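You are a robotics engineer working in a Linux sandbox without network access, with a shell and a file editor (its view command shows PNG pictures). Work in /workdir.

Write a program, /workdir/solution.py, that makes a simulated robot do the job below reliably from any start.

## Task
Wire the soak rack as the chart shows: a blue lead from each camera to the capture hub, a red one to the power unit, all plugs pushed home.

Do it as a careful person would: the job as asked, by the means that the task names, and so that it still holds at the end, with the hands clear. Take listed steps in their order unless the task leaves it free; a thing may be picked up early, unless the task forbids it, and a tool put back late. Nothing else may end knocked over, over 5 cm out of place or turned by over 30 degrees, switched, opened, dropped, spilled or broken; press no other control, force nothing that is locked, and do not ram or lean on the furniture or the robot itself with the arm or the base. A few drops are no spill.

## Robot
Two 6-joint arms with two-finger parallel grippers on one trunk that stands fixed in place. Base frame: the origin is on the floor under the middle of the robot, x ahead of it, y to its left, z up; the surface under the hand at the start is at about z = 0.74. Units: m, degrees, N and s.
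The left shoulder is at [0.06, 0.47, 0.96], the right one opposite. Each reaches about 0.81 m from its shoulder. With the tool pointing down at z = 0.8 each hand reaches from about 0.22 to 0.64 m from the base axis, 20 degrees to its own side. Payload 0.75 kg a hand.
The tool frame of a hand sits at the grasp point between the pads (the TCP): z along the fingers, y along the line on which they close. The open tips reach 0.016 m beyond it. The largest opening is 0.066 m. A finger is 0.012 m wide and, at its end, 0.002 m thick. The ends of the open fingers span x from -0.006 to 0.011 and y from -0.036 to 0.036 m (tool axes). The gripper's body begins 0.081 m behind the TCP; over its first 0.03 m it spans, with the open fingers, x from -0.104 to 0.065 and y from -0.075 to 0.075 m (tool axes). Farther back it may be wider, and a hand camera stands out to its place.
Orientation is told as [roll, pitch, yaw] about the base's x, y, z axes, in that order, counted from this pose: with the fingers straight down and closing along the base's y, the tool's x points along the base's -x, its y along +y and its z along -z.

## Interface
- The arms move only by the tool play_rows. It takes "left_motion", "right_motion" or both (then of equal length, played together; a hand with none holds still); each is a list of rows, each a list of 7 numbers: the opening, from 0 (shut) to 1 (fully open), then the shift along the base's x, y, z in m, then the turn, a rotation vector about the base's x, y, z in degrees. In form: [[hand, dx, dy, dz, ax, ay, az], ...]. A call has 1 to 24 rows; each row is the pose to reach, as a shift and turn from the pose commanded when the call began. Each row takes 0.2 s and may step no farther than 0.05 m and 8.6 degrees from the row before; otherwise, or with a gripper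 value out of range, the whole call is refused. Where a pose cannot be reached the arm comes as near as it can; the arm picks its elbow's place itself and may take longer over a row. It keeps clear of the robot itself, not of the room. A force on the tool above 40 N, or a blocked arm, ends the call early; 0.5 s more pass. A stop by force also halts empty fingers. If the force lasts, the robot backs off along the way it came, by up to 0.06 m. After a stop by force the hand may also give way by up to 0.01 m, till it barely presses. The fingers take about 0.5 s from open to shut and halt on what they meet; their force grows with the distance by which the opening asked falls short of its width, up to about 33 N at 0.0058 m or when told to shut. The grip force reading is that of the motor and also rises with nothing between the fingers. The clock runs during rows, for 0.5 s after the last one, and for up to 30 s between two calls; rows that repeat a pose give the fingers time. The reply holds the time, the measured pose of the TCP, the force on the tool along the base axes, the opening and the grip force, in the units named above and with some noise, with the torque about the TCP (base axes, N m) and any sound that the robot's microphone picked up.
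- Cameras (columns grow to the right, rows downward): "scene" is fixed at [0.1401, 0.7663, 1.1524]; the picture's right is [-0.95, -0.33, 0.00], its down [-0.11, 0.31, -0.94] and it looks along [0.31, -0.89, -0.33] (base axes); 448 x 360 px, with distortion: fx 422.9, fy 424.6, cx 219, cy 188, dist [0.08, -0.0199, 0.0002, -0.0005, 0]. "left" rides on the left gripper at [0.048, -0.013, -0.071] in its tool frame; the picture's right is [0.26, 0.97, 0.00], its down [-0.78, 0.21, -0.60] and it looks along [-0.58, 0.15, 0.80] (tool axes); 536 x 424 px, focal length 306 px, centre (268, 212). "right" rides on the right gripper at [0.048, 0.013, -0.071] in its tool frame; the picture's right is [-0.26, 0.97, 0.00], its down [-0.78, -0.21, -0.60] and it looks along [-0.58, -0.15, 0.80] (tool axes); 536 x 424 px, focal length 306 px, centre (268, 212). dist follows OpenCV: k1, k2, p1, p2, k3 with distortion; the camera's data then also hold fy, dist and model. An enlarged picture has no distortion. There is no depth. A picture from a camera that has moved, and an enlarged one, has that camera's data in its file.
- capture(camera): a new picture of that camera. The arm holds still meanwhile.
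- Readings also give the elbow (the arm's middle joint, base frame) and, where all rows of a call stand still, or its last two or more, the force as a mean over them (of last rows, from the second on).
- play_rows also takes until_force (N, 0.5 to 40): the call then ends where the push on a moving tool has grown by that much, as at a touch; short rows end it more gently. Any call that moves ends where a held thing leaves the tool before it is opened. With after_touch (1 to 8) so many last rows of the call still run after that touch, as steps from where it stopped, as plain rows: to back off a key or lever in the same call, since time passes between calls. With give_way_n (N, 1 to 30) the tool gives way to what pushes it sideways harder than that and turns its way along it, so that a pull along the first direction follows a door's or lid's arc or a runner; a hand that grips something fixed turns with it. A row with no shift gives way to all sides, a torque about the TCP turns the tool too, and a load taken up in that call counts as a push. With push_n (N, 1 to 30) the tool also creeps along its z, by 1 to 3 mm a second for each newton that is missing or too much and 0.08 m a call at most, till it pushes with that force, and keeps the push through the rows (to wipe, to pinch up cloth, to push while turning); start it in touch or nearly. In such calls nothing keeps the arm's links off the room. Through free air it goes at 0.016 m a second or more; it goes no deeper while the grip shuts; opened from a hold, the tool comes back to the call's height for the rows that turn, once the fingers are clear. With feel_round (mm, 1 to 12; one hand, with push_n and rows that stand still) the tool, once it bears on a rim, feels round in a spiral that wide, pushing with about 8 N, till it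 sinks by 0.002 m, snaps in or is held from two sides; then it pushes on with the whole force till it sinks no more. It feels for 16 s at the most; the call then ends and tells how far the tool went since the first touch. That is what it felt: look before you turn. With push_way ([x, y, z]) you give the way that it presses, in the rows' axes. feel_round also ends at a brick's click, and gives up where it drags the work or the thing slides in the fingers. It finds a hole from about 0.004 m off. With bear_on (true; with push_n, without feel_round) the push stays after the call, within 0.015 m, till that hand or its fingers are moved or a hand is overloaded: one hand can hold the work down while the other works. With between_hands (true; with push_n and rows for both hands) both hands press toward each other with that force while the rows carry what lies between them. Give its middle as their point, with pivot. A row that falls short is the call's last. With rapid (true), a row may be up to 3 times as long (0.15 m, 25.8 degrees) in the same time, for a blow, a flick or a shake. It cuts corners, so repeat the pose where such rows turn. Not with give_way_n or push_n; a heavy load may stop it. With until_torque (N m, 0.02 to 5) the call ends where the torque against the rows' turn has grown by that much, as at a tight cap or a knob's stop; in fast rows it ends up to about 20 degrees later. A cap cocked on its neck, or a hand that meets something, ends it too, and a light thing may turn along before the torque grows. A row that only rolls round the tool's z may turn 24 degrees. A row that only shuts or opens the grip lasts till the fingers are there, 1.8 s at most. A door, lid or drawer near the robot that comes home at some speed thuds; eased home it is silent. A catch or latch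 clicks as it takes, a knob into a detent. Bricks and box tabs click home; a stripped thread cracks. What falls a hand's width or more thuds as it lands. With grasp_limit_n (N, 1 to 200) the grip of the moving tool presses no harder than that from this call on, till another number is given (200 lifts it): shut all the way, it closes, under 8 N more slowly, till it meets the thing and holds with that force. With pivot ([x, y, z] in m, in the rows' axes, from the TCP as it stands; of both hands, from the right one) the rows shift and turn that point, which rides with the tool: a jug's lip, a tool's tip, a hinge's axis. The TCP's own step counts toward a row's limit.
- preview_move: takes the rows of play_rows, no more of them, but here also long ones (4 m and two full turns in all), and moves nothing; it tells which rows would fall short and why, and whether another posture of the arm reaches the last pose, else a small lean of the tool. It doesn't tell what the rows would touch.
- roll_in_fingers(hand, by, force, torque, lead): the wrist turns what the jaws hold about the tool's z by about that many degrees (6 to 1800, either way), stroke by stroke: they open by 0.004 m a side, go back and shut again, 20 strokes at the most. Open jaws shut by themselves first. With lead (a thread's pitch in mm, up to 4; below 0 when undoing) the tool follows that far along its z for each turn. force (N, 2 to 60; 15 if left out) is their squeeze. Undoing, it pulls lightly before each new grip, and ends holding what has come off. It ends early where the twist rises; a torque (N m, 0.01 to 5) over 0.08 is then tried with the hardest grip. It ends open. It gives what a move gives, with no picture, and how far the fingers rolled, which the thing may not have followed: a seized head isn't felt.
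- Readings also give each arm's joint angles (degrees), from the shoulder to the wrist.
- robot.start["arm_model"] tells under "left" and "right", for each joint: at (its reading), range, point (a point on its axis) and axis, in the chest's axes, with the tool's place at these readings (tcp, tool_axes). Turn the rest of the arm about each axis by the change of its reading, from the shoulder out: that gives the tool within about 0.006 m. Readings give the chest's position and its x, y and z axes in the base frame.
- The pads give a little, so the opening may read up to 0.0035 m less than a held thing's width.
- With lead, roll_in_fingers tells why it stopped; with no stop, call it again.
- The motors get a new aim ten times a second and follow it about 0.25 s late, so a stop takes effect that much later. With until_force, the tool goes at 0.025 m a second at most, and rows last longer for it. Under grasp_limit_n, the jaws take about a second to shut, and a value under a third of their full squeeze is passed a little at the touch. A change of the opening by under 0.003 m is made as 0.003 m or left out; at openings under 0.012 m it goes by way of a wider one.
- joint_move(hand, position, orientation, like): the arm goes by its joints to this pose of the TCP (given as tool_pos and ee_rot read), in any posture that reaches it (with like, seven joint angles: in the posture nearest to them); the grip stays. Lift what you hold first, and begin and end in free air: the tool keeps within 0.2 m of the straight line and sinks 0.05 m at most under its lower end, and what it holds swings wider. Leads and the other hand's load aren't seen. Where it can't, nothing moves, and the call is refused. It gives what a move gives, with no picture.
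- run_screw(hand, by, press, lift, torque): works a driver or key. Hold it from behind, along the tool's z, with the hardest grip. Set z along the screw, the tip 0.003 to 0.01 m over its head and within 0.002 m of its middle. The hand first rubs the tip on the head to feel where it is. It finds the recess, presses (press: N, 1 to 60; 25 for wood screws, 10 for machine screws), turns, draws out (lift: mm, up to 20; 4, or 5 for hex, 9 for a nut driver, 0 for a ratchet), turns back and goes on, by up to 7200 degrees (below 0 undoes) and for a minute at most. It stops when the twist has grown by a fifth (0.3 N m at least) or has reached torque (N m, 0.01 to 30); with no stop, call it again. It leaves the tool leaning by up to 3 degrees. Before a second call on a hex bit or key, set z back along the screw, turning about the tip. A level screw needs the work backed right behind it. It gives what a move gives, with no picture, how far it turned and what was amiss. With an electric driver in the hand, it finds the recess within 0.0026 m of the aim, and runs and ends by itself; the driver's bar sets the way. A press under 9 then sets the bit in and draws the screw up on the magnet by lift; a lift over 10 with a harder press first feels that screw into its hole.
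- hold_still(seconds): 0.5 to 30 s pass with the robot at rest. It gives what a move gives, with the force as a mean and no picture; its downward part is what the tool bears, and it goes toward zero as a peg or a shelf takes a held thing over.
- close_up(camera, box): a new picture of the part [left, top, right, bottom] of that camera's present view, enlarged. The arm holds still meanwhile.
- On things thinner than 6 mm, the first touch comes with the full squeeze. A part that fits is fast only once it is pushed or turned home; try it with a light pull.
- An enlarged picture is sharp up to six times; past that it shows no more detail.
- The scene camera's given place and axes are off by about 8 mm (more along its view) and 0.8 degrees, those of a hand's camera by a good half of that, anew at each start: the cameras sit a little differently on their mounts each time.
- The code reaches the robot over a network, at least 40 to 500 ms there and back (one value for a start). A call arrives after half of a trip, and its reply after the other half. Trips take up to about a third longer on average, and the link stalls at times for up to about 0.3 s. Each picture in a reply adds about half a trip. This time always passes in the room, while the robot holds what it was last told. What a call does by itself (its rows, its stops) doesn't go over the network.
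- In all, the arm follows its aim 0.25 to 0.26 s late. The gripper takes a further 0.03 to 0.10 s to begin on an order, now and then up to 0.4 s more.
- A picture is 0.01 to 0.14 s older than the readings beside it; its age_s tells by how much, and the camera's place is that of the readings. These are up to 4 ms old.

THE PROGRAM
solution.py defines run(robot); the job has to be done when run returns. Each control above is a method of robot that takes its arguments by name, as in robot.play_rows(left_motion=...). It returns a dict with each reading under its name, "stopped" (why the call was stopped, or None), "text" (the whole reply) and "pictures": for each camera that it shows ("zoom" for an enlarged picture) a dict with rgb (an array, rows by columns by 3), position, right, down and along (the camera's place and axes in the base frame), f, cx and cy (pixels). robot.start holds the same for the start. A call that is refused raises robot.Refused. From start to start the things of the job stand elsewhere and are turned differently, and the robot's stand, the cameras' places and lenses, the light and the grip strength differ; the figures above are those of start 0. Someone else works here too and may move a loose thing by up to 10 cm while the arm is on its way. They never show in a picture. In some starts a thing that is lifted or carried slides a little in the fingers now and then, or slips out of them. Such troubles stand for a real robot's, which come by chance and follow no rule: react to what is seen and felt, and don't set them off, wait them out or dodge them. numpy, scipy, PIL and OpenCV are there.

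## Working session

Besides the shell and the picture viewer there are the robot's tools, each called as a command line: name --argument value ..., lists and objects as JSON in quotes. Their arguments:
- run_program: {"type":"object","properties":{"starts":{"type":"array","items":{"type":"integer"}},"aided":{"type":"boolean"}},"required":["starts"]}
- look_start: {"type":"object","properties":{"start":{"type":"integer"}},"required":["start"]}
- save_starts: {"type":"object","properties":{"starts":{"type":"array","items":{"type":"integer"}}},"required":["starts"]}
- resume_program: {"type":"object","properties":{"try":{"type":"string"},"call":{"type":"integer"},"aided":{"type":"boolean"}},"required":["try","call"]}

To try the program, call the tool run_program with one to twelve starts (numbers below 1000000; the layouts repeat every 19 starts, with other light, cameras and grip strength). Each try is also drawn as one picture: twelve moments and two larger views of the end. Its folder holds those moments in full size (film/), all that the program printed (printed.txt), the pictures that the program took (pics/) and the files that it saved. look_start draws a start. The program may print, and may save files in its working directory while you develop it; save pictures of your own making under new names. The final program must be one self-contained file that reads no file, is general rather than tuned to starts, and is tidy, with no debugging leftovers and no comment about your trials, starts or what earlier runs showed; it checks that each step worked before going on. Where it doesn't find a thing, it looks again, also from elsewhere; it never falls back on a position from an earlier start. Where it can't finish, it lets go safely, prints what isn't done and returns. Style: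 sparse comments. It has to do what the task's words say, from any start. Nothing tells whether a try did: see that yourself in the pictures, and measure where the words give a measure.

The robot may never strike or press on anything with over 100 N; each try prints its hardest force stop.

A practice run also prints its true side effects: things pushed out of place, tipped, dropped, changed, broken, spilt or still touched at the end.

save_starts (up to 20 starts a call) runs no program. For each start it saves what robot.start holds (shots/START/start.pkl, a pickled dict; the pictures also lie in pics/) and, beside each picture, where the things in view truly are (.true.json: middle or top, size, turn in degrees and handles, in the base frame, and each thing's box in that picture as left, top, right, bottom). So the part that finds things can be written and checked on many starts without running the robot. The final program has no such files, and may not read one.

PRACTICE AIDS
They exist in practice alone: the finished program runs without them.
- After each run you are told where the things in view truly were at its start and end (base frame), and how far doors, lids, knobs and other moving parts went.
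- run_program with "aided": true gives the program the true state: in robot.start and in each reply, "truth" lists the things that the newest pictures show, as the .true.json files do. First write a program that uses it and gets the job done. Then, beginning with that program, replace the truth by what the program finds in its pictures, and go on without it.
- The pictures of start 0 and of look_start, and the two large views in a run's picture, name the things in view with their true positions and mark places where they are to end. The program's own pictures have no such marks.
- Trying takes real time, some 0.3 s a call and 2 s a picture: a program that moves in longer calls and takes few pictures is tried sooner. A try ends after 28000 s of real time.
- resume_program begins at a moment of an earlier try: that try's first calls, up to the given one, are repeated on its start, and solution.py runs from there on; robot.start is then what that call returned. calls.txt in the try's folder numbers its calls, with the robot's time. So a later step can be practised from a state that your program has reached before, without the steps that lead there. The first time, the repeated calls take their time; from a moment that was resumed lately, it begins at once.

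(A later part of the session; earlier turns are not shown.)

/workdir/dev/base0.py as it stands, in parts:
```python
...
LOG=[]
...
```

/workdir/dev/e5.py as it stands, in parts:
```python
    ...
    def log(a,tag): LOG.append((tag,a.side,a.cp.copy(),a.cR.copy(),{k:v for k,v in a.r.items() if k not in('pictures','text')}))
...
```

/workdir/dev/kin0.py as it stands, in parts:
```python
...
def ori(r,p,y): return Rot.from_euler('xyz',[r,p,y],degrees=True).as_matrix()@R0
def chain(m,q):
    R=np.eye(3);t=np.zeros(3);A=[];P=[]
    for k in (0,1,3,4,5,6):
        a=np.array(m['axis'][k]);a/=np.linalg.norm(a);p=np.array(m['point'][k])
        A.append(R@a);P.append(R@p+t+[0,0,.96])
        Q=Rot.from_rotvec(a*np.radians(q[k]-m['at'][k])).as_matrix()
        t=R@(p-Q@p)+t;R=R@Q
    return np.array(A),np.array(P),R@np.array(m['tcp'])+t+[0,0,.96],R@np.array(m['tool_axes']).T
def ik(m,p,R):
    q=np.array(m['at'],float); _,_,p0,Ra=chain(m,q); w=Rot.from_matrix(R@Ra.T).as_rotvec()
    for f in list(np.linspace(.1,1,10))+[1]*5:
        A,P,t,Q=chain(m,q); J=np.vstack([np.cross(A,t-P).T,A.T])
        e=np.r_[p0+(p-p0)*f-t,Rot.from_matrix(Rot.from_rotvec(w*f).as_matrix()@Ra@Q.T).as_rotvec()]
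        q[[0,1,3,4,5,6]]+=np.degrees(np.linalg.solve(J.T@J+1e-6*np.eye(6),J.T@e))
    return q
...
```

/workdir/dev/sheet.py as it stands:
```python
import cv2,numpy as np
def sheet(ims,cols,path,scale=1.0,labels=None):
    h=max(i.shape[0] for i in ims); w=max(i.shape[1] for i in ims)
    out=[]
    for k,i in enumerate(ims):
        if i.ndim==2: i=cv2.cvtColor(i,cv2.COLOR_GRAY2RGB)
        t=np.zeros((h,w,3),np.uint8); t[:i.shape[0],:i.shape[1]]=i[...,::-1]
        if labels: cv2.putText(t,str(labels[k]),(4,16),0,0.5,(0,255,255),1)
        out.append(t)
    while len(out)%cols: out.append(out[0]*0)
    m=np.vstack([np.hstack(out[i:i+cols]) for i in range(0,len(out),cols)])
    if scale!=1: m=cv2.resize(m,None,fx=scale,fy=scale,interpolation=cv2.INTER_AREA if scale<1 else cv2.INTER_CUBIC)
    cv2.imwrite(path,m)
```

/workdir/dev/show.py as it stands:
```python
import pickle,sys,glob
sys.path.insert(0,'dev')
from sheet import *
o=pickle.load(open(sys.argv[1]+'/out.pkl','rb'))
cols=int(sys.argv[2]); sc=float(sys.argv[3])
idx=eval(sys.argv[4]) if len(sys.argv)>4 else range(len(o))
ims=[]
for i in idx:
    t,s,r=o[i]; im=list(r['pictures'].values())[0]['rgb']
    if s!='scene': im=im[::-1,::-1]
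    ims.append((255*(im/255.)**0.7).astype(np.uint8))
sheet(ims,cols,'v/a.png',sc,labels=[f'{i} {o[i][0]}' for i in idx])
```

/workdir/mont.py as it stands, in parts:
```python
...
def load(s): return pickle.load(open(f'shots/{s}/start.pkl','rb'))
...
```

```bash
cd /workdir; cat > dev/fr0.py <<'E'
from kin0 import *
np.set_printoptions(precision=2,suppress=True,linewidth=200)
I=[0,1,3,4,5,6]
for s in (0,1,14):
    st=pickle.load(open(f'shots/{s}/start.pkl','rb')); LOG=pickle.load(open(f'runs/009_start{s}/log.pkl','rb'))
    for side in('left','right'):
        m=st['arm_model'][side]; rows=[]
        for tag,sd,cp,cR,r in LOG:
            if sd!=side or tag in('view','fing'): continue
            qr=np.array(r[side+'_joint angles']); A,P,t,R=chain(m,qr); J=np.vstack([np.cross(A,t-P).T,A.T])
            p=np.array(r[side+'_tool_pos']); Rm=ori(*r[side+'_ee_rot'])
            tau=J.T@np.r_[r[side+'_ft_force'],r[side+'_torque']]
            rows.append((tag,J,np.r_[cp-p,Rot.from_matrix(cR@Rm.T).as_rotvec()],tau,qr[I],t-p))
        def f(x):
            return np.concatenate([(x[6:]*np.linalg.solve(J,e+x[:6])+tau)/[.3,.3,.2,.05,.05,.05] for tag,J,e,tau,q,_ in rows])
        o=least_squares(f,np.r_[np.zeros(6),[50]*3,[10]*3],loss='soft_l1',x_scale='jac')
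        print(s,side,'off',o.x[:3]*1e3,np.degrees(o.x[3:6]),'K',o.x[6:],'rms',np.sqrt((o.fun.reshape(-1,6)**2).mean(0)),'fk',np.abs([r[5] for r in rows]).max(0)*1e3)
        E=np.array([np.degrees(np.linalg.solve(J,e+o.x[:6])) for tag,J,e,tau,q,_ in rows]); fr=np.array([r[0] in('rnd','far') for r in rows])
        print('   e range',np.percentile(E[fr],8,axis=0),np.percentile(E[fr],92,axis=0))
        if s==0 and side=='left':
            for k in range(1,len(rows)): print(rows[k][0],E[k],rows[k][4]-rows[k-1][4])
E
python3 dev/fr0.py
```

```text
0 left off [-12.58  -1.74  -5.2 ] [-11.23   4.43  16.27] K [  22.18   25.77  225.96   -0.49 -115.06   -0.05] rms [ 3.05  4.    8.33  6.   37.91  1.13] fk [0.61 0.75 0.6 ]
   e range [-0.68 -2.47 -0.85  6.2  -0.89 11.1 ] [-0.33  0.06  1.05  9.65  0.63 15.91]
rnd [-0.76 -0.87  0.58  9.23 -0.56 11.28] [-1.9  0.   0.6  3.5 -1.8 -3.5]
hold [-0.78 -0.86  0.59  9.04 -0.65 11.42] [ 0.   0.   0.1  0.1 -0.1  0. ]
rnd [-0.45 -0.88  0.51  8.63 -0.06 11.68] [ 0.1  0.   0.1 -0.6  0.   0.8]
rnd [-0.37 -0.69  0.51  8.59 -0.32 11.99] [ 0.4  0.   0.1 -0.9  0.5  0.5]
rnd [-0.52 -0.51  0.11  9.73  0.03 11.12] [ 0.4  0.   0.  -0.6  0.2  0.9]
rnd [-0.61 -1.23  0.96  8.34 -0.87 12.61] [ 3.6  0.   0.8 -0.7  1.   4. ]
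hold [-0.64 -1.18  0.72  8.75 -0.93 12.17] [ 0.  -0.1  0.3 -0.3  0.   0.3]
rnd [-0.69 -0.06 -0.15  8.91 -0.53 11.6 ] [-0.5  0.2 -1.5  0.4  1.3 -1. ]
rnd [-0.57  0.04 -0.18  8.25 -0.64 12.3 ] [ 0.   0.  -0.1 -0.5  0.  -0.1]
rnd [-0.58  0.07 -0.27  8.63 -0.66 11.82] [-0.3  0.1 -0.1 -0.4 -0.1 -0.1]
rnd [-0.49 -0.86  0.51  9.19 -0.55 11.41] [-2.5  0.   0.1  3.  -2.3 -5. ]
hold [-0.47 -0.83  0.46  8.96 -0.5  11.62] [ 0.   0.   0.1  0.1 -0.1 -0.1]
rnd [-0.43 -0.57 -0.15  8.8  -0.42 11.75] [ 0.2  0.   0.  -1.   0.3  0.9]
rnd [-0.55 -0.37  0.27  8.62 -0.54 12.3 ] [ 0.   0.   0.  -0.6 -0.5  0.2]
rnd [-0.38  0.05  0.23  8.66 -0.   12.29] [-0.3  0.   0.  -0.1 -0.5  0. ]
rnd [-0.36 -1.39  0.29  9.75 -0.18 10.83] [ 0.  -0.1  2.3 -2.4 -0.6  0. ]
hold [-0.33 -1.2   0.11  9.65 -0.12 11.03] [ 0.  -0.2  0.2 -0.1 -0.1  0. ]
rnd [-0.3  -1.12 -0.22  9.32 -0.08 11.46] [ 0.2 -0.1  0.  -0.8  0.3  1. ]
rnd [-0.56 -0.58 -0.81  9.8   0.02 11.03] [ 0.   0.  -0.1  0.   0.   0.3]
rnd [-0.58 -0.34 -0.43  9.21 -0.2  11.38] [-0.4  0.  -0.8  1.8  0.2 -2.1]
far [-0.36  0.04 -0.86  6.08  0.6  16.43] [ 15.2  22.9 -43.7   8.1  24.8   1.1]
rnd [-0.19  0.23 -0.85  6.3   0.59 15.88] [ 0.4  1.4 -0.7 -1.9  0.5  3.2]
hold [-0.29  0.08 -0.84  6.48  0.57 15.78] [ 0.   0.2  0.  -0.1  0.   0. ]
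rnd [-0.33 -0.98 -0.12  6.39  0.72 15.83] [ 0.   0.   0.4  0.  -0.7 -0.7]
rnd [-0.43 -0.37 -1.37  6.8   1.17 15.36] [-0.2  0.   0.   0.   0.  -0.2]
rnd [-0.31 -0.3  -1.15  6.55  0.85 15.55] [-0.1  0.  -0.3  0.   0.5  0.1]
rnd [-0.62 -0.48 -0.25  6.72  0.06 15.69] [ -1.2   6.4 -10.5   6.    3.9  -7.9]
hold [-0.56 -0.69  0.26  6.33 -0.27 15.92] [ 0.   0.1 -0.4  0.2  0.1  0. ]
rnd [-0.57 -2.98  1.77  6.54 -1.18 15.76] [ 0.2  0.   2.6 -0.9 -1.1  1.7]
rnd [-0.46 -2.79  1.31  6.55 -0.78 15.81] [ 0.1 -1.8  3.1 -0.9 -1.9  0.9]
rnd [-0.35 -2.41  0.5   6.1   0.01 16.  ] [ 0.3 -0.2  0.2 -0.1  0.   0.3]
rnd [-0.62 -1.95 -0.01  6.36 -0.27 15.52] [ 0.  -0.1 -0.6  0.3  0.5 -2. ]
hold [-0.62 -1.87  0.09  6.43 -0.4  15.46] [ 0.   0.  -0.2  0.   0.2  0. ]
rnd [-0.52 -2.08  0.55  6.04 -0.37 15.93] [ 0.   0.   0.  -0.3 -0.3  1.3]
rnd [-0.42 -2.44  0.93  6.34 -0.64 15.9 ] [ 0.  -0.5  1.4 -0.4 -0.5  0.8]
rnd [-0.46 -2.11  0.3   6.6   0.03 15.52] [ 0.  -1.   1.   0.3  0.   0.1]
rnd [-0.37 -2.29  0.5   6.24 -0.2  15.8 ] [ 0.5 -0.6  1.  -0.3  0.1  1.1]
hold [-0.38 -2.15  0.31  6.31 -0.19 15.62] [ 0.  -0.1  0.2 -0.1  0.   0.1]
rnd [-0.53 -2.55  1.08  6.69 -0.97 15.64] [ 0.2 -0.6  1.  -0.5 -0.1  1.3]
rnd [-0.68 -1.89 -0.21  6.88 -0.07 14.66] [ 0.  -0.1  0.1  0.   0.1 -0.5]
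rnd [-0.54 -1.82  0.08  7.08 -0.18 14.88] [ 0.1  0.   0.  -0.9  0.1  1. ]
far [-0.6  -2.05  1.04  9.62 -0.95 11.04] [-13.5 -15.1  34.   -9.5 -23.3   2.9]
push [-0.79 -1.49 -0.06  9.75 -0.47 10.83] [-0.2 -0.1  0.2  0.3 -0.3 -0.6]
push [-0.7  -1.02 -0.5   9.89 -0.13 10.81] [-0.4  0.  -0.4  0.5  0.  -1. ]
push [-0.59 -0.57 -0.6   9.49  0.09 11.31] [-0.4  0.  -0.7  0.5  0.  -0.8]
push [-0.41 -0.04 -0.63  9.22  0.52 11.74] [-0.4  0.  -1.   0.6  0.1 -1. ]
push [-0.46  0.03 -0.77  9.2   0.68 11.62] [-0.3  0.3 -0.7  0.4  0.1 -0.7]
push [-0.41  0.16 -0.95  9.13  0.8  11.72] [-0.3  0.3 -0.7  0.5  0.1 -0.8]
push [-0.55  0.12 -1.04  9.31  0.84 11.5 ] [-0.2  0.5 -0.8  0.4  0.2 -0.7]
push [-0.45  0.06 -0.96  9.19  0.99 11.62] [-0.4  0.5 -0.9  0.6  0.2 -0.9]
push [-0.44  0.04 -0.85  8.84  0.93 12.08] [-0.3  0.5 -1.1  0.6  0.3 -1.1]
push [-0.87  0.12 -1.06  8.87  0.66 11.84] [-0.1  0.1 -0.4  0.6  0.4 -0.8]
push [-1.31  0.19 -1.24  8.61  0.26 11.82] [-0.1  0.1 -0.4  0.9  0.5 -1. ]
push [-1.76  0.25 -1.48  8.57 -0.03 11.61] [ 0.   0.2 -0.5  0.7  0.5 -0.9]
push [-2.22  0.28 -1.64  8.48 -0.5  11.43] [-0.1  0.1 -0.4  0.7  0.6 -1. ]
back [-1.8  -0.41 -0.39  8.21 -0.71 11.93] [ 0.1  0.   0.1 -0.5 -0.1  0.8]
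back [-1.27 -0.79  0.16  8.33  0.03 12.31] [ 0.  -0.3  0.8 -1.  -1.1  1. ]
back [-0.58 -1.42  0.31  9.23  0.32 11.57] [-0.3  0.   1.2 -1.1 -0.7  1.4]
back [-0.54 -1.59  0.11  9.43  0.19 11.27] [ 0.4 -0.6  1.5 -0.8 -0.3  1.3]
back [-0.5  -1.54  0.09  9.58  0.17 11.23] [ 0.5 -0.7  1.4 -0.9 -0.4  1.3]
0 right off [-20.42   3.62 -12.89] [ 4.98  5.28 -5.55] K [  32.86   26.26  290.65   -0.89 -112.76   -0.04] rms [ 2.98  3.86  5.49  6.57 36.44  1.36] fk [0.63 0.64 0.77]
   e range [-0.04 -1.09 -0.69  6.73 -0.37 -1.55] [ 0.47  0.73  0.69 10.79  0.64  3.91]
1 left off [-1.43  2.55  1.97] [-3.84  0.11  5.91] K [  21.96   21.85  281.52  -13.7  -132.15   -0.24] rms [ 2.7   3.96  6.36  5.72 42.28  1.38] fk [0.66 0.57 0.79]
   e range [-0.3  -2.49 -0.71 -0.35 -0.66  6.51] [0.07 0.18 0.91 0.67 0.58 7.57]
1 right off [-4.76 -6.89 -9.83] [-0.4   1.32 -0.16] K [  -3.92   -1.31  256.76  -10.12 -106.71   -6.42] rms [ 3.04  3.03  6.53  4.04 30.62  1.04] fk [0.54 0.75 0.75]
   e range [-0.38 -0.52 -0.5  -0.1  -0.35 -0.58] [0.   1.38 0.66 1.17 0.69 0.31]
14 left off [-12.05  -3.98   4.64] [-6.67  2.93  7.18] K [  31.32   13.27  285.5    -0.43 -182.97   -0.08] rms [ 2.72  3.67  4.78  5.04 34.25  1.3 ] fk [0.64 0.66 0.78]
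   e range [-0.1  -3.05 -0.58  4.34 -0.63  2.63] [ 0.3  -0.62  0.85  7.68  0.32  7.22]
14 right off [-43.97  14.25 -24.94] [ 7.6  13.36 -4.11] K [ 31.57  35.51 300.32  -0.26 -57.71  -0.04] rms [ 2.57  3.49  5.89  5.16 31.8   1.38] fk [0.66 0.75 0.82]
   e range [  0.03  -1.38  -0.69  17.69  -0.85 -17.27] [ 0.45  0.48  0.53 28.51  0.63 -2.68]
```

```bash
cd /workdir; cat > dev/fr1.py <<'E'
from kin0 import *
np.set_printoptions(precision=2,suppress=True,linewidth=200)
I=[0,1,3,4,5,6]
DATA={}
for s in (0,1,14):
    st=pickle.load(open(f'shots/{s}/start.pkl','rb')); LOG=pickle.load(open(f'runs/009_start{s}/log.pkl','rb'))
    for side in('left','right'):
        m=st['arm_model'][side]; rows=[]
        R00=ori(*st[side+'_ee_rot'])
        for tag,sd,cp,cR,r in LOG:
            if sd!=side or tag in('view','fing'): continue
            qr=np.array(r[side+'_joint angles']); A,P,t,R=chain(m,qr); J=np.vstack([np.cross(A,t-P).T,A.T])
            p=np.array(r[side+'_tool_pos']); Rm=ori(*r[side+'_ee_rot'])
            cR=cR@R00.T@ori(0,0,0)
            rows.append((tag,J,np.r_[cp-p,Rot.from_matrix(cR@Rm.T).as_rotvec()],np.r_[r[side+'_ft_force'],r[side+'_torque']],qr[I]))
        DATA[s,side]=rows
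        for mode in (0,1,2):
            def f(x):
                out=[]
                for tag,J,e,F,q in rows:
                    tau=np.exp(x[3:9])*np.linalg.solve(J,e+np.r_[x[:3],0,0,0])
                    Fm=np.linalg.solve(J.T,tau)[:3] if mode==0 else np.linalg.pinv(J[:3].T)@tau if mode==1 else np.linalg.solve(J[:3,:3].T,tau[:3])
                    out.append(Fm+F[:3])
                return np.r_[np.concatenate(out),(x[3:9]-k0)/1]
            k0=np.log([43,265,227,78,37,10.4])
            o=least_squares(f,np.r_[np.zeros(3),k0],loss='soft_l1',x_scale='jac')
            print(s,side,mode,'off',o.x[:3]*1e3,'K',np.exp(o.x[3:]),'rms',np.sqrt((o.fun[:-6].reshape(-1,3)**2).mean(0)))
pickle.dump(DATA,open('dev/fr.pkl','wb'))
rows=DATA[0,'left']
for k in range(1,len(rows)): print(rows[k][0],np.degrees(np.linalg.solve(rows[k][1],rows[k][2])),rows[k][4]-rows[k-1][4],rows[k][3])
E
python3 dev/fr1.py
```

```text
0 left 0 off [ 0.03 -0.65 -0.91] K [ 65.85 136.82 123.03   1.79   2.39   1.33] rms [3.7  4.24 2.52]
0 left 1 off [-2.08 -0.24  0.02] K [ 28.83 111.51 402.73 292.13 207.51  10.4 ] rms [3.04 4.3  1.74]
0 left 2 off [ 0.14 -0.17 -0.86] K [ 50.53 118.05 196.34  78.    37.    10.4 ] rms [3.59 4.33 3.21]
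0 right 0 off [-3.06  0.92 -1.47] K [ 30.85 133.47 136.22   2.96   6.7    1.07] rms [3.4  3.52 2.54]
0 right 1 off [-3.86  0.06 -0.79] K [ 35.61  97.07 398.62 253.94 157.1   10.39] rms [2.54 3.4  1.88]
0 right 2 off [-2.35 -0.31 -1.04] K [ 18.45  70.89 238.21  78.    37.    10.4 ] rms [3.28 3.52 2.68]
1 left 0 off [-0.35 -0.37  0.48] K [ 30.31 116.78 120.63   1.59   3.43   1.07] rms [3.77 3.64 2.51]
1 left 1 off [-1.72  0.27  0.74] K [ 27.16  90.64 450.76 181.52 178.41  10.4 ] rms [2.71 3.27 1.81]
1 left 2 off [ 0.07  0.61 -0.26] K [ 17.13  77.18 220.39  78.    37.    10.4 ] rms [3.48 3.22 2.88]
1 right 0 off [-0.88 -0.65  0.66] K [ 30.6  137.34 116.19   4.24   9.74   2.84] rms [3.06 3.97 1.32]
1 right 1 off [-0.91 -2.39  1.94] K [ 33.93  94.2  362.2   44.53 194.36  10.4 ] rms [2.91 3.65 1.63]
1 right 2 off [-0.2  -1.82  1.04] K [ 13.72  85.6  188.45  78.    37.    10.4 ] rms [3.22 3.83 2.33]
14 left 0 off [-3.07 -0.86  0.35] K [ 19.5  133.45 134.28   1.88   7.37   0.95] rms [2.41 2.08 2.22]
14 left 1 off [-3.87 -0.22  0.66] K [ 26.04 111.63 404.8  133.38 151.75  10.4 ] rms [2.1  3.37 1.86]
14 left 2 off [-2.86 -0.32  0.31] K [ 17.69 110.32 230.61  78.    37.    10.4 ] rms [2.29 2.42 2.87]
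14 right 0 off [-1.95  1.55 -0.61] K [ 17.15 138.83 108.79   3.19   7.81   1.23] rms [3.22 2.97 2.34]
14 right 1 off [-2.91  0.58  0.3 ] K [ 20.41 104.51 376.22 177.4  208.78  10.41] rms [2.18 3.17 1.74]
14 right 2 off [-1.66  0.83 -0.3 ] K [ 20.97 101.69 204.96  78.    37.    10.4 ] rms [3.12 3.42 2.69]
rnd [-0.34 -0.47  0.38 -0.57 -1.03  0.68] [-1.9  0.   0.6  3.5 -1.8 -3.5] [ 7.   -6.1  -2.5   0.2   0.05  0.07]
hold [-0.35 -0.45  0.36 -0.75 -1.08  0.83] [ 0.   0.   0.1  0.1 -0.1  0. ] [ 5.3  -6.2  -2.2   0.21  0.04  0.04]
rnd [-0.03 -0.49  0.34 -1.23 -0.56  1.15] [ 0.1  0.   0.1 -0.6  0.   0.8] [ 8.7  -5.1  -2.9  -0.24 -0.03 -0.06]
rnd [ 0.06 -0.31  0.47 -1.52 -0.9   1.7 ] [ 0.4  0.   0.1 -0.9  0.5  0.5] [ 5.4  -3.1  -2.9  -0.25 -0.03 -0.08]
rnd [-0.1  -0.15  0.12 -0.39 -0.59  0.82] [ 0.4  0.   0.  -0.6  0.2  0.9] [ 5.5  -4.9  -1.4  -0.15  0.04  0.03]
rnd [-0.13 -0.79  0.77 -1.39 -0.79  1.93] [ 3.6  0.   0.8 -0.7  1.   4. ] [ 7.   -7.1  -3.8  -0.17 -0.04 -0.05]
hold [-0.14 -0.74  0.56 -1.12 -0.85  1.64] [ 0.  -0.1  0.3 -0.3  0.   0.3] [ 6.8  -7.1  -3.8  -0.1   0.03  0.  ]
rnd [-0.18  0.33 -0.1  -1.07 -0.87  1.15] [-0.5  0.2 -1.5  0.4  1.3 -1. ] [-7.6   7.6   2.9  -0.17 -0.07 -0.08]
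rnd [-0.11  0.4  -0.06 -1.71 -1.11  1.78] [ 0.   0.  -0.1 -0.5  0.  -0.1] [-6.5   5.4   3.5   0.13  0.12  0.19]
rnd [-0.14  0.42 -0.09 -1.41 -1.26  1.39] [-0.3  0.1 -0.1 -0.4 -0.1 -0.1] [-8.5   7.    2.4   0.18  0.05  0.1 ]
rnd [-0.09 -0.45  0.29 -0.39 -0.91  0.57] [-2.5  0.   0.1  3.  -2.3 -5. ] [ 7.   -6.   -2.5   0.19  0.04  0.05]
hold [-0.06 -0.41  0.21 -0.62 -0.8   0.78] [ 0.   0.   0.1  0.1 -0.1 -0.1] [ 6.5  -5.5  -3.3   0.23  0.04  0.06]
rnd [-0.03 -0.19 -0.26 -0.95 -0.89  1.06] [ 0.2  0.   0.  -1.   0.3  0.9] [-3.2   3.   -2.2  -0.22 -0.04 -0.05]
rnd [-0.25 -0.    0.16 -0.88 -1.1   1.32] [ 0.   0.   0.  -0.6 -0.5  0.2] [ 3.8  -3.6  -0.3   0.17  0.17  0.17]
rnd [-0.14  0.41  0.1  -0.69 -0.61  1.11] [-0.3  0.   0.  -0.1 -0.5  0. ] [ 3.1  -3.2   2.2   0.13  0.13  0.14]
rnd [ 0.02 -1.02  0.29 -0.74 -0.61  0.95] [ 0.  -0.1  2.3 -2.4 -0.6  0. ] [ 8.7  -8.7  -5.7   0.19  0.15  0.17]
hold [ 0.04 -0.84  0.12 -0.79 -0.56  1.1 ] [ 0.  -0.2  0.2 -0.1 -0.1  0. ] [ 8.6  -7.6  -4.9   0.16  0.15  0.16]
rnd [ 0.04 -0.79 -0.11 -1.22 -0.66  1.6 ] [ 0.2 -0.1  0.  -0.8  0.3  1. ] [ 0.6  -1.1  -4.4  -0.27 -0.02 -0.1 ]
rnd [-0.24 -0.24 -0.69 -0.7  -0.59  1.12] [ 0.   0.  -0.1  0.   0.   0.3] [-3.8   3.4  -0.4   0.07  0.07  0.09]
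rnd [-0.25  0.01 -0.42 -0.92 -0.8   1.08] [-0.4  0.  -0.8  1.8  0.2 -2.1] [-5.    4.6  -0.3   0.03 -0.05 -0.04]
far [-0.12  0.26 -0.61 -0.15 -0.53  0.99] [ 15.2  22.9 -43.7   8.1  24.8   1.1] [-9.4  11.9   1.9  -0.03 -0.15 -0.04]
rnd [ 0.09  0.23  0.05 -0.51 -1.15  1.04] [ 0.4  1.4 -0.7 -1.9  0.5  3.2] [-3.6   4.3   4.    0.17  0.14  0.17]
hold [ 0.01  0.07  0.09 -0.41 -1.17  1.04] [ 0.   0.2  0.  -0.1  0.   0. ] [-5.2   7.7   2.5   0.07  0.08  0.1 ]
rnd [-0.07 -0.95  0.69 -0.36 -0.92  0.97] [ 0.   0.   0.4  0.  -0.7 -0.7] [  5.7  -10.1   -0.7    0.16  -0.01   0.03]
rnd [-0.16 -0.35 -0.52 -0.01 -0.51  0.56] [-0.2  0.   0.   0.   0.  -0.2] [-5.5   6.2   0.1   0.   -0.06 -0.08]
rnd [-0.02 -0.31 -0.21 -0.36 -0.92  0.84] [-0.1  0.  -0.3  0.   0.5  0.1] [-7.3  11.9   1.2  -0.14 -0.12 -0.18]
rnd [-0.08  0.23 -1.05  0.21 -0.09  0.26] [ -1.2   6.4 -10.5   6.    3.9  -7.9] [-9.7  15.6   3.   -0.09 -0.14 -0.05]
hold [-0.03  0.05 -0.62 -0.1  -0.37  0.38] [ 0.   0.1 -0.4  0.2  0.1  0. ] [-7.   11.3   2.5  -0.05 -0.08 -0.04]
rnd [ 0.09 -2.27  1.06 -0.48 -1.23  0.93] [ 0.2  0.   2.6 -0.9 -1.1  1.7] [ 13.   -19.5   -5.7    0.1    0.19   0.12]
rnd [ 0.1  -2.17  0.76 -0.31 -0.95  0.94] [ 0.1 -1.8  3.1 -0.9 -1.9  0.9] [ 14.2  -18.6   -6.2    0.14   0.16   0.13]
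rnd [ 0.19 -1.79 -0.04 -0.71 -0.14  1.06] [ 0.3 -0.2  0.2 -0.1  0.   0.3] [ 6.8  -9.1  -6.1  -0.19 -0.04 -0.14]
rnd [-0.1  -1.33 -0.59 -0.32 -0.43  0.41] [ 0.  -0.1 -0.6  0.3  0.5 -2. ] [-2.8   4.8  -5.   -0.19 -0.14 -0.09]
hold [-0.1  -1.26 -0.47 -0.25 -0.6   0.35] [ 0.   0.  -0.2  0.   0.2  0. ] [-2.1   2.5  -4.1  -0.15 -0.04 -0.06]
rnd [-0.04 -1.51  0.08 -0.57 -0.7   0.76] [ 0.   0.   0.  -0.3 -0.3  1.3] [ 6.6  -7.5  -3.7  -0.12  0.04  0.  ]
rnd [ 0.1  -1.89  0.55 -0.46 -0.98  0.97] [ 0.  -0.5  1.4 -0.4 -0.5  0.8] [ 12.8  -18.6   -6.1    0.18   0.18   0.12]
rnd [ 0.07 -1.52 -0.18 -0.19 -0.18  0.58] [ 0.  -1.   1.   0.3  0.   0.1] [  8.2  -13.    -6.5   -0.11  -0.16  -0.14]
rnd [ 0.19 -1.71  0.07 -0.66 -0.38  0.97] [ 0.5 -0.6  1.  -0.3  0.1  1.1] [ 12.4  -18.3   -5.9    0.08   0.13   0.08]
hold [ 0.18 -1.58 -0.09 -0.63 -0.4   0.84] [ 0.  -0.1  0.2 -0.1  0.   0.1] [ 11.8  -17.7   -6.3    0.05   0.15   0.11]
rnd [ 0.04 -2.03  0.83 -0.38 -1.29  1.  ] [ 0.2 -0.6  1.  -0.5 -0.1  1.3] [ 12.5  -16.7   -5.2    0.15   0.16   0.13]
rnd [-0.1  -1.37 -0.44 -0.22 -0.4   0.05] [ 0.  -0.1  0.1  0.   0.1 -0.5] [ 0.    0.   -5.8  -0.24  0.01 -0.06]
rnd [ 0.01 -1.44  0.19 -0.11 -0.87  0.38] [ 0.1  0.   0.  -0.9  0.1  1. ] [ 3.1  -3.   -3.3  -0.03  0.1   0.04]
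far [-0.15 -1.72  1.31 -1.05 -1.62  1.27] [-13.5 -15.1  34.   -9.5 -23.3   2.9] [10.2  -9.1  -6.    0.1   0.09  0.11]
push [-0.33 -1.16  0.15 -0.86 -1.07  1.02] [-0.2 -0.1  0.2  0.3 -0.3 -0.6] [-0.5   0.9  -4.3   0.11 -0.01 -0.03]
push [-0.26 -0.69 -0.29 -0.62 -0.82  0.87] [-0.4  0.  -0.4  0.5  0.  -1. ] [-3.4   4.2  -1.9   0.05 -0.06 -0.07]
push [-0.21 -0.26 -0.38 -0.74 -0.76  1.04] [-0.4  0.  -0.7  0.5  0.  -0.8] [-5.7   5.8  -0.9  -0.09 -0.1  -0.13]
push [-0.12  0.25 -0.4  -0.58 -0.56  0.98] [-0.4  0.  -1.   0.6  0.1 -1. ] [-9.4   7.9   2.8  -0.16 -0.11 -0.16]
push [-0.19  0.3  -0.54 -0.5  -0.49  0.74] [-0.3  0.3 -0.7  0.4  0.1 -0.7] [-9.4   7.9   2.9  -0.16 -0.15 -0.19]
push [-0.15  0.43 -0.72 -0.45 -0.43  0.71] [-0.3  0.3 -0.7  0.5  0.1 -0.8] [-9.3   8.    1.8  -0.16 -0.09 -0.13]
push [-0.29  0.39 -0.81 -0.23 -0.44  0.45] [-0.2  0.5 -0.8  0.4  0.2 -0.7] [-9.8   7.5   2.3  -0.18 -0.12 -0.15]
push [-0.17  0.32 -0.73 -0.3  -0.36  0.52] [-0.4  0.5 -0.9  0.6  0.2 -0.9] [-9.6   8.5   2.5  -0.15 -0.17 -0.17]
push [-0.17  0.3  -0.62 -0.49 -0.52  0.8 ] [-0.3  0.5 -1.1  0.6  0.3 -1.1] [-9.6   8.2   3.   -0.13 -0.14 -0.11]
push [-0.57  0.39 -0.83 -0.47 -0.77  0.57] [-0.1  0.1 -0.4  0.6  0.4 -0.8] [-12.8    9.5    4.6   -0.11  -0.12  -0.1 ]
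push [-0.95  0.47 -1.06 -0.73 -1.09  0.58] [-0.1  0.1 -0.4  0.9  0.5 -1. ] [-19.    11.7    7.    -0.08  -0.08  -0.1 ]
push [-1.35  0.55 -1.34 -0.78 -1.33  0.38] [ 0.   0.2 -0.5  0.7  0.5 -0.9] [-23.6   13.5    9.5   -0.04  -0.07  -0.1 ]
push [-1.75  0.59 -1.51 -0.94 -1.76  0.3 ] [-0.1  0.1 -0.4  0.7  0.6 -1. ] [-28.9   17.    12.3   -0.01  -0.01  -0.08]
back [-1.35 -0.11 -0.21 -1.25 -2.03  0.82] [ 0.1  0.   0.1 -0.5 -0.1  0.8] [-8.6   0.4  11.4   0.25  0.28  0.19]
back [-0.93 -0.51  0.34 -0.98 -1.34  1.02] [ 0.  -0.3  0.8 -1.  -1.1  1. ] [ 2.2  -5.8   3.2   0.16  0.22  0.16]
back [-0.18 -1.14  0.56 -0.65 -1.03  0.93] [-0.3  0.   1.2 -1.1 -0.7  1.4] [ 9.6  -7.7  -3.5   0.12  0.14  0.1 ]
back [-0.11 -1.3   0.37 -0.77 -0.99  0.99] [ 0.4 -0.6  1.5 -0.8 -0.3  1.3] [ 11.2  -10.4   -6.9    0.17   0.11   0.19]
back [-0.07 -1.24  0.34 -0.73 -0.9   1.08] [ 0.5 -0.7  1.4 -0.9 -0.4  1.3] [ 10.9  -10.1   -5.8    0.16   0.13   0.21]
```

```bash
cd /workdir; python3 dev/show.py runs/009_start0 6 0.55; python3 - <<'E'
import sys; sys.path.insert(0,'dev')
from kin0 import *
np.set_printoptions(precision=2,suppress=True,linewidth=200)
st=pickle.load(open('shots/0/start.pkl','rb')); m=st['arm_model']['left']
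for p in ([0.496,0.202,0.786],[0.5,0.0,0.786],[0.5,0.35,0.786]):
  q=ik(m,np.array(p),ori(1,-29,-4)); A,P,t,R=chain(m,q); J=np.vstack([np.cross(A,t-P).T,A.T])
  Jt=np.vstack([np.cross(A,t+[0.037,0,-0.013]-P).T,A.T])
  C=J@np.diag(1/np.array([43,265,227,78,37,10.4]))@Jt.T
  print(q,C[:3,:3]*1e3,np.degrees(C[3:,:3]),C[:,:3]@[28,-5.6,0.5]*[1e3,1e3,1e3,57,57,57],sep='\n')
E
```

```text
[ 37.96  34.47   0.   100.73 -40.09  26.26  67.67]
[[ 2.33  2.25  0.83]
 [ 2.05  6.21 -0.77]
 [ 0.78 -0.73  1.51]]
[[-0.11  0.27 -0.16]
 [-0.14  0.18 -0.2 ]
 [ 0.27  0.9  -0.06]]
[53.18 22.34 26.7  -4.67 -5.05  2.55]
[ 53.67  61.86   0.    45.25 -26.95  57.04  61.58]
[[ 5.69  4.71  0.8 ]
 [ 4.35  6.24 -0.89]
 [ 0.74 -0.88  2.32]]
[[-0.09  0.29 -0.22]
 [-0.17  0.15 -0.24]
 [ 0.54  0.89 -0.06]]
[133.31  86.33  26.87  -4.15  -5.71  10.14]
[ 18.78  26.15   0.   117.73 -44.8   11.49  57.21]
[[ 1.37  0.6   1.  ]
 [ 0.53  5.91 -0.6 ]
 [ 0.92 -0.54  1.3 ]]
[[-0.14  0.18 -0.13]
 [-0.21  0.2  -0.23]
 [ 0.08  0.89 -0.06]]
[ 35.53 -18.51  29.31  -4.94  -6.97  -2.73]
```

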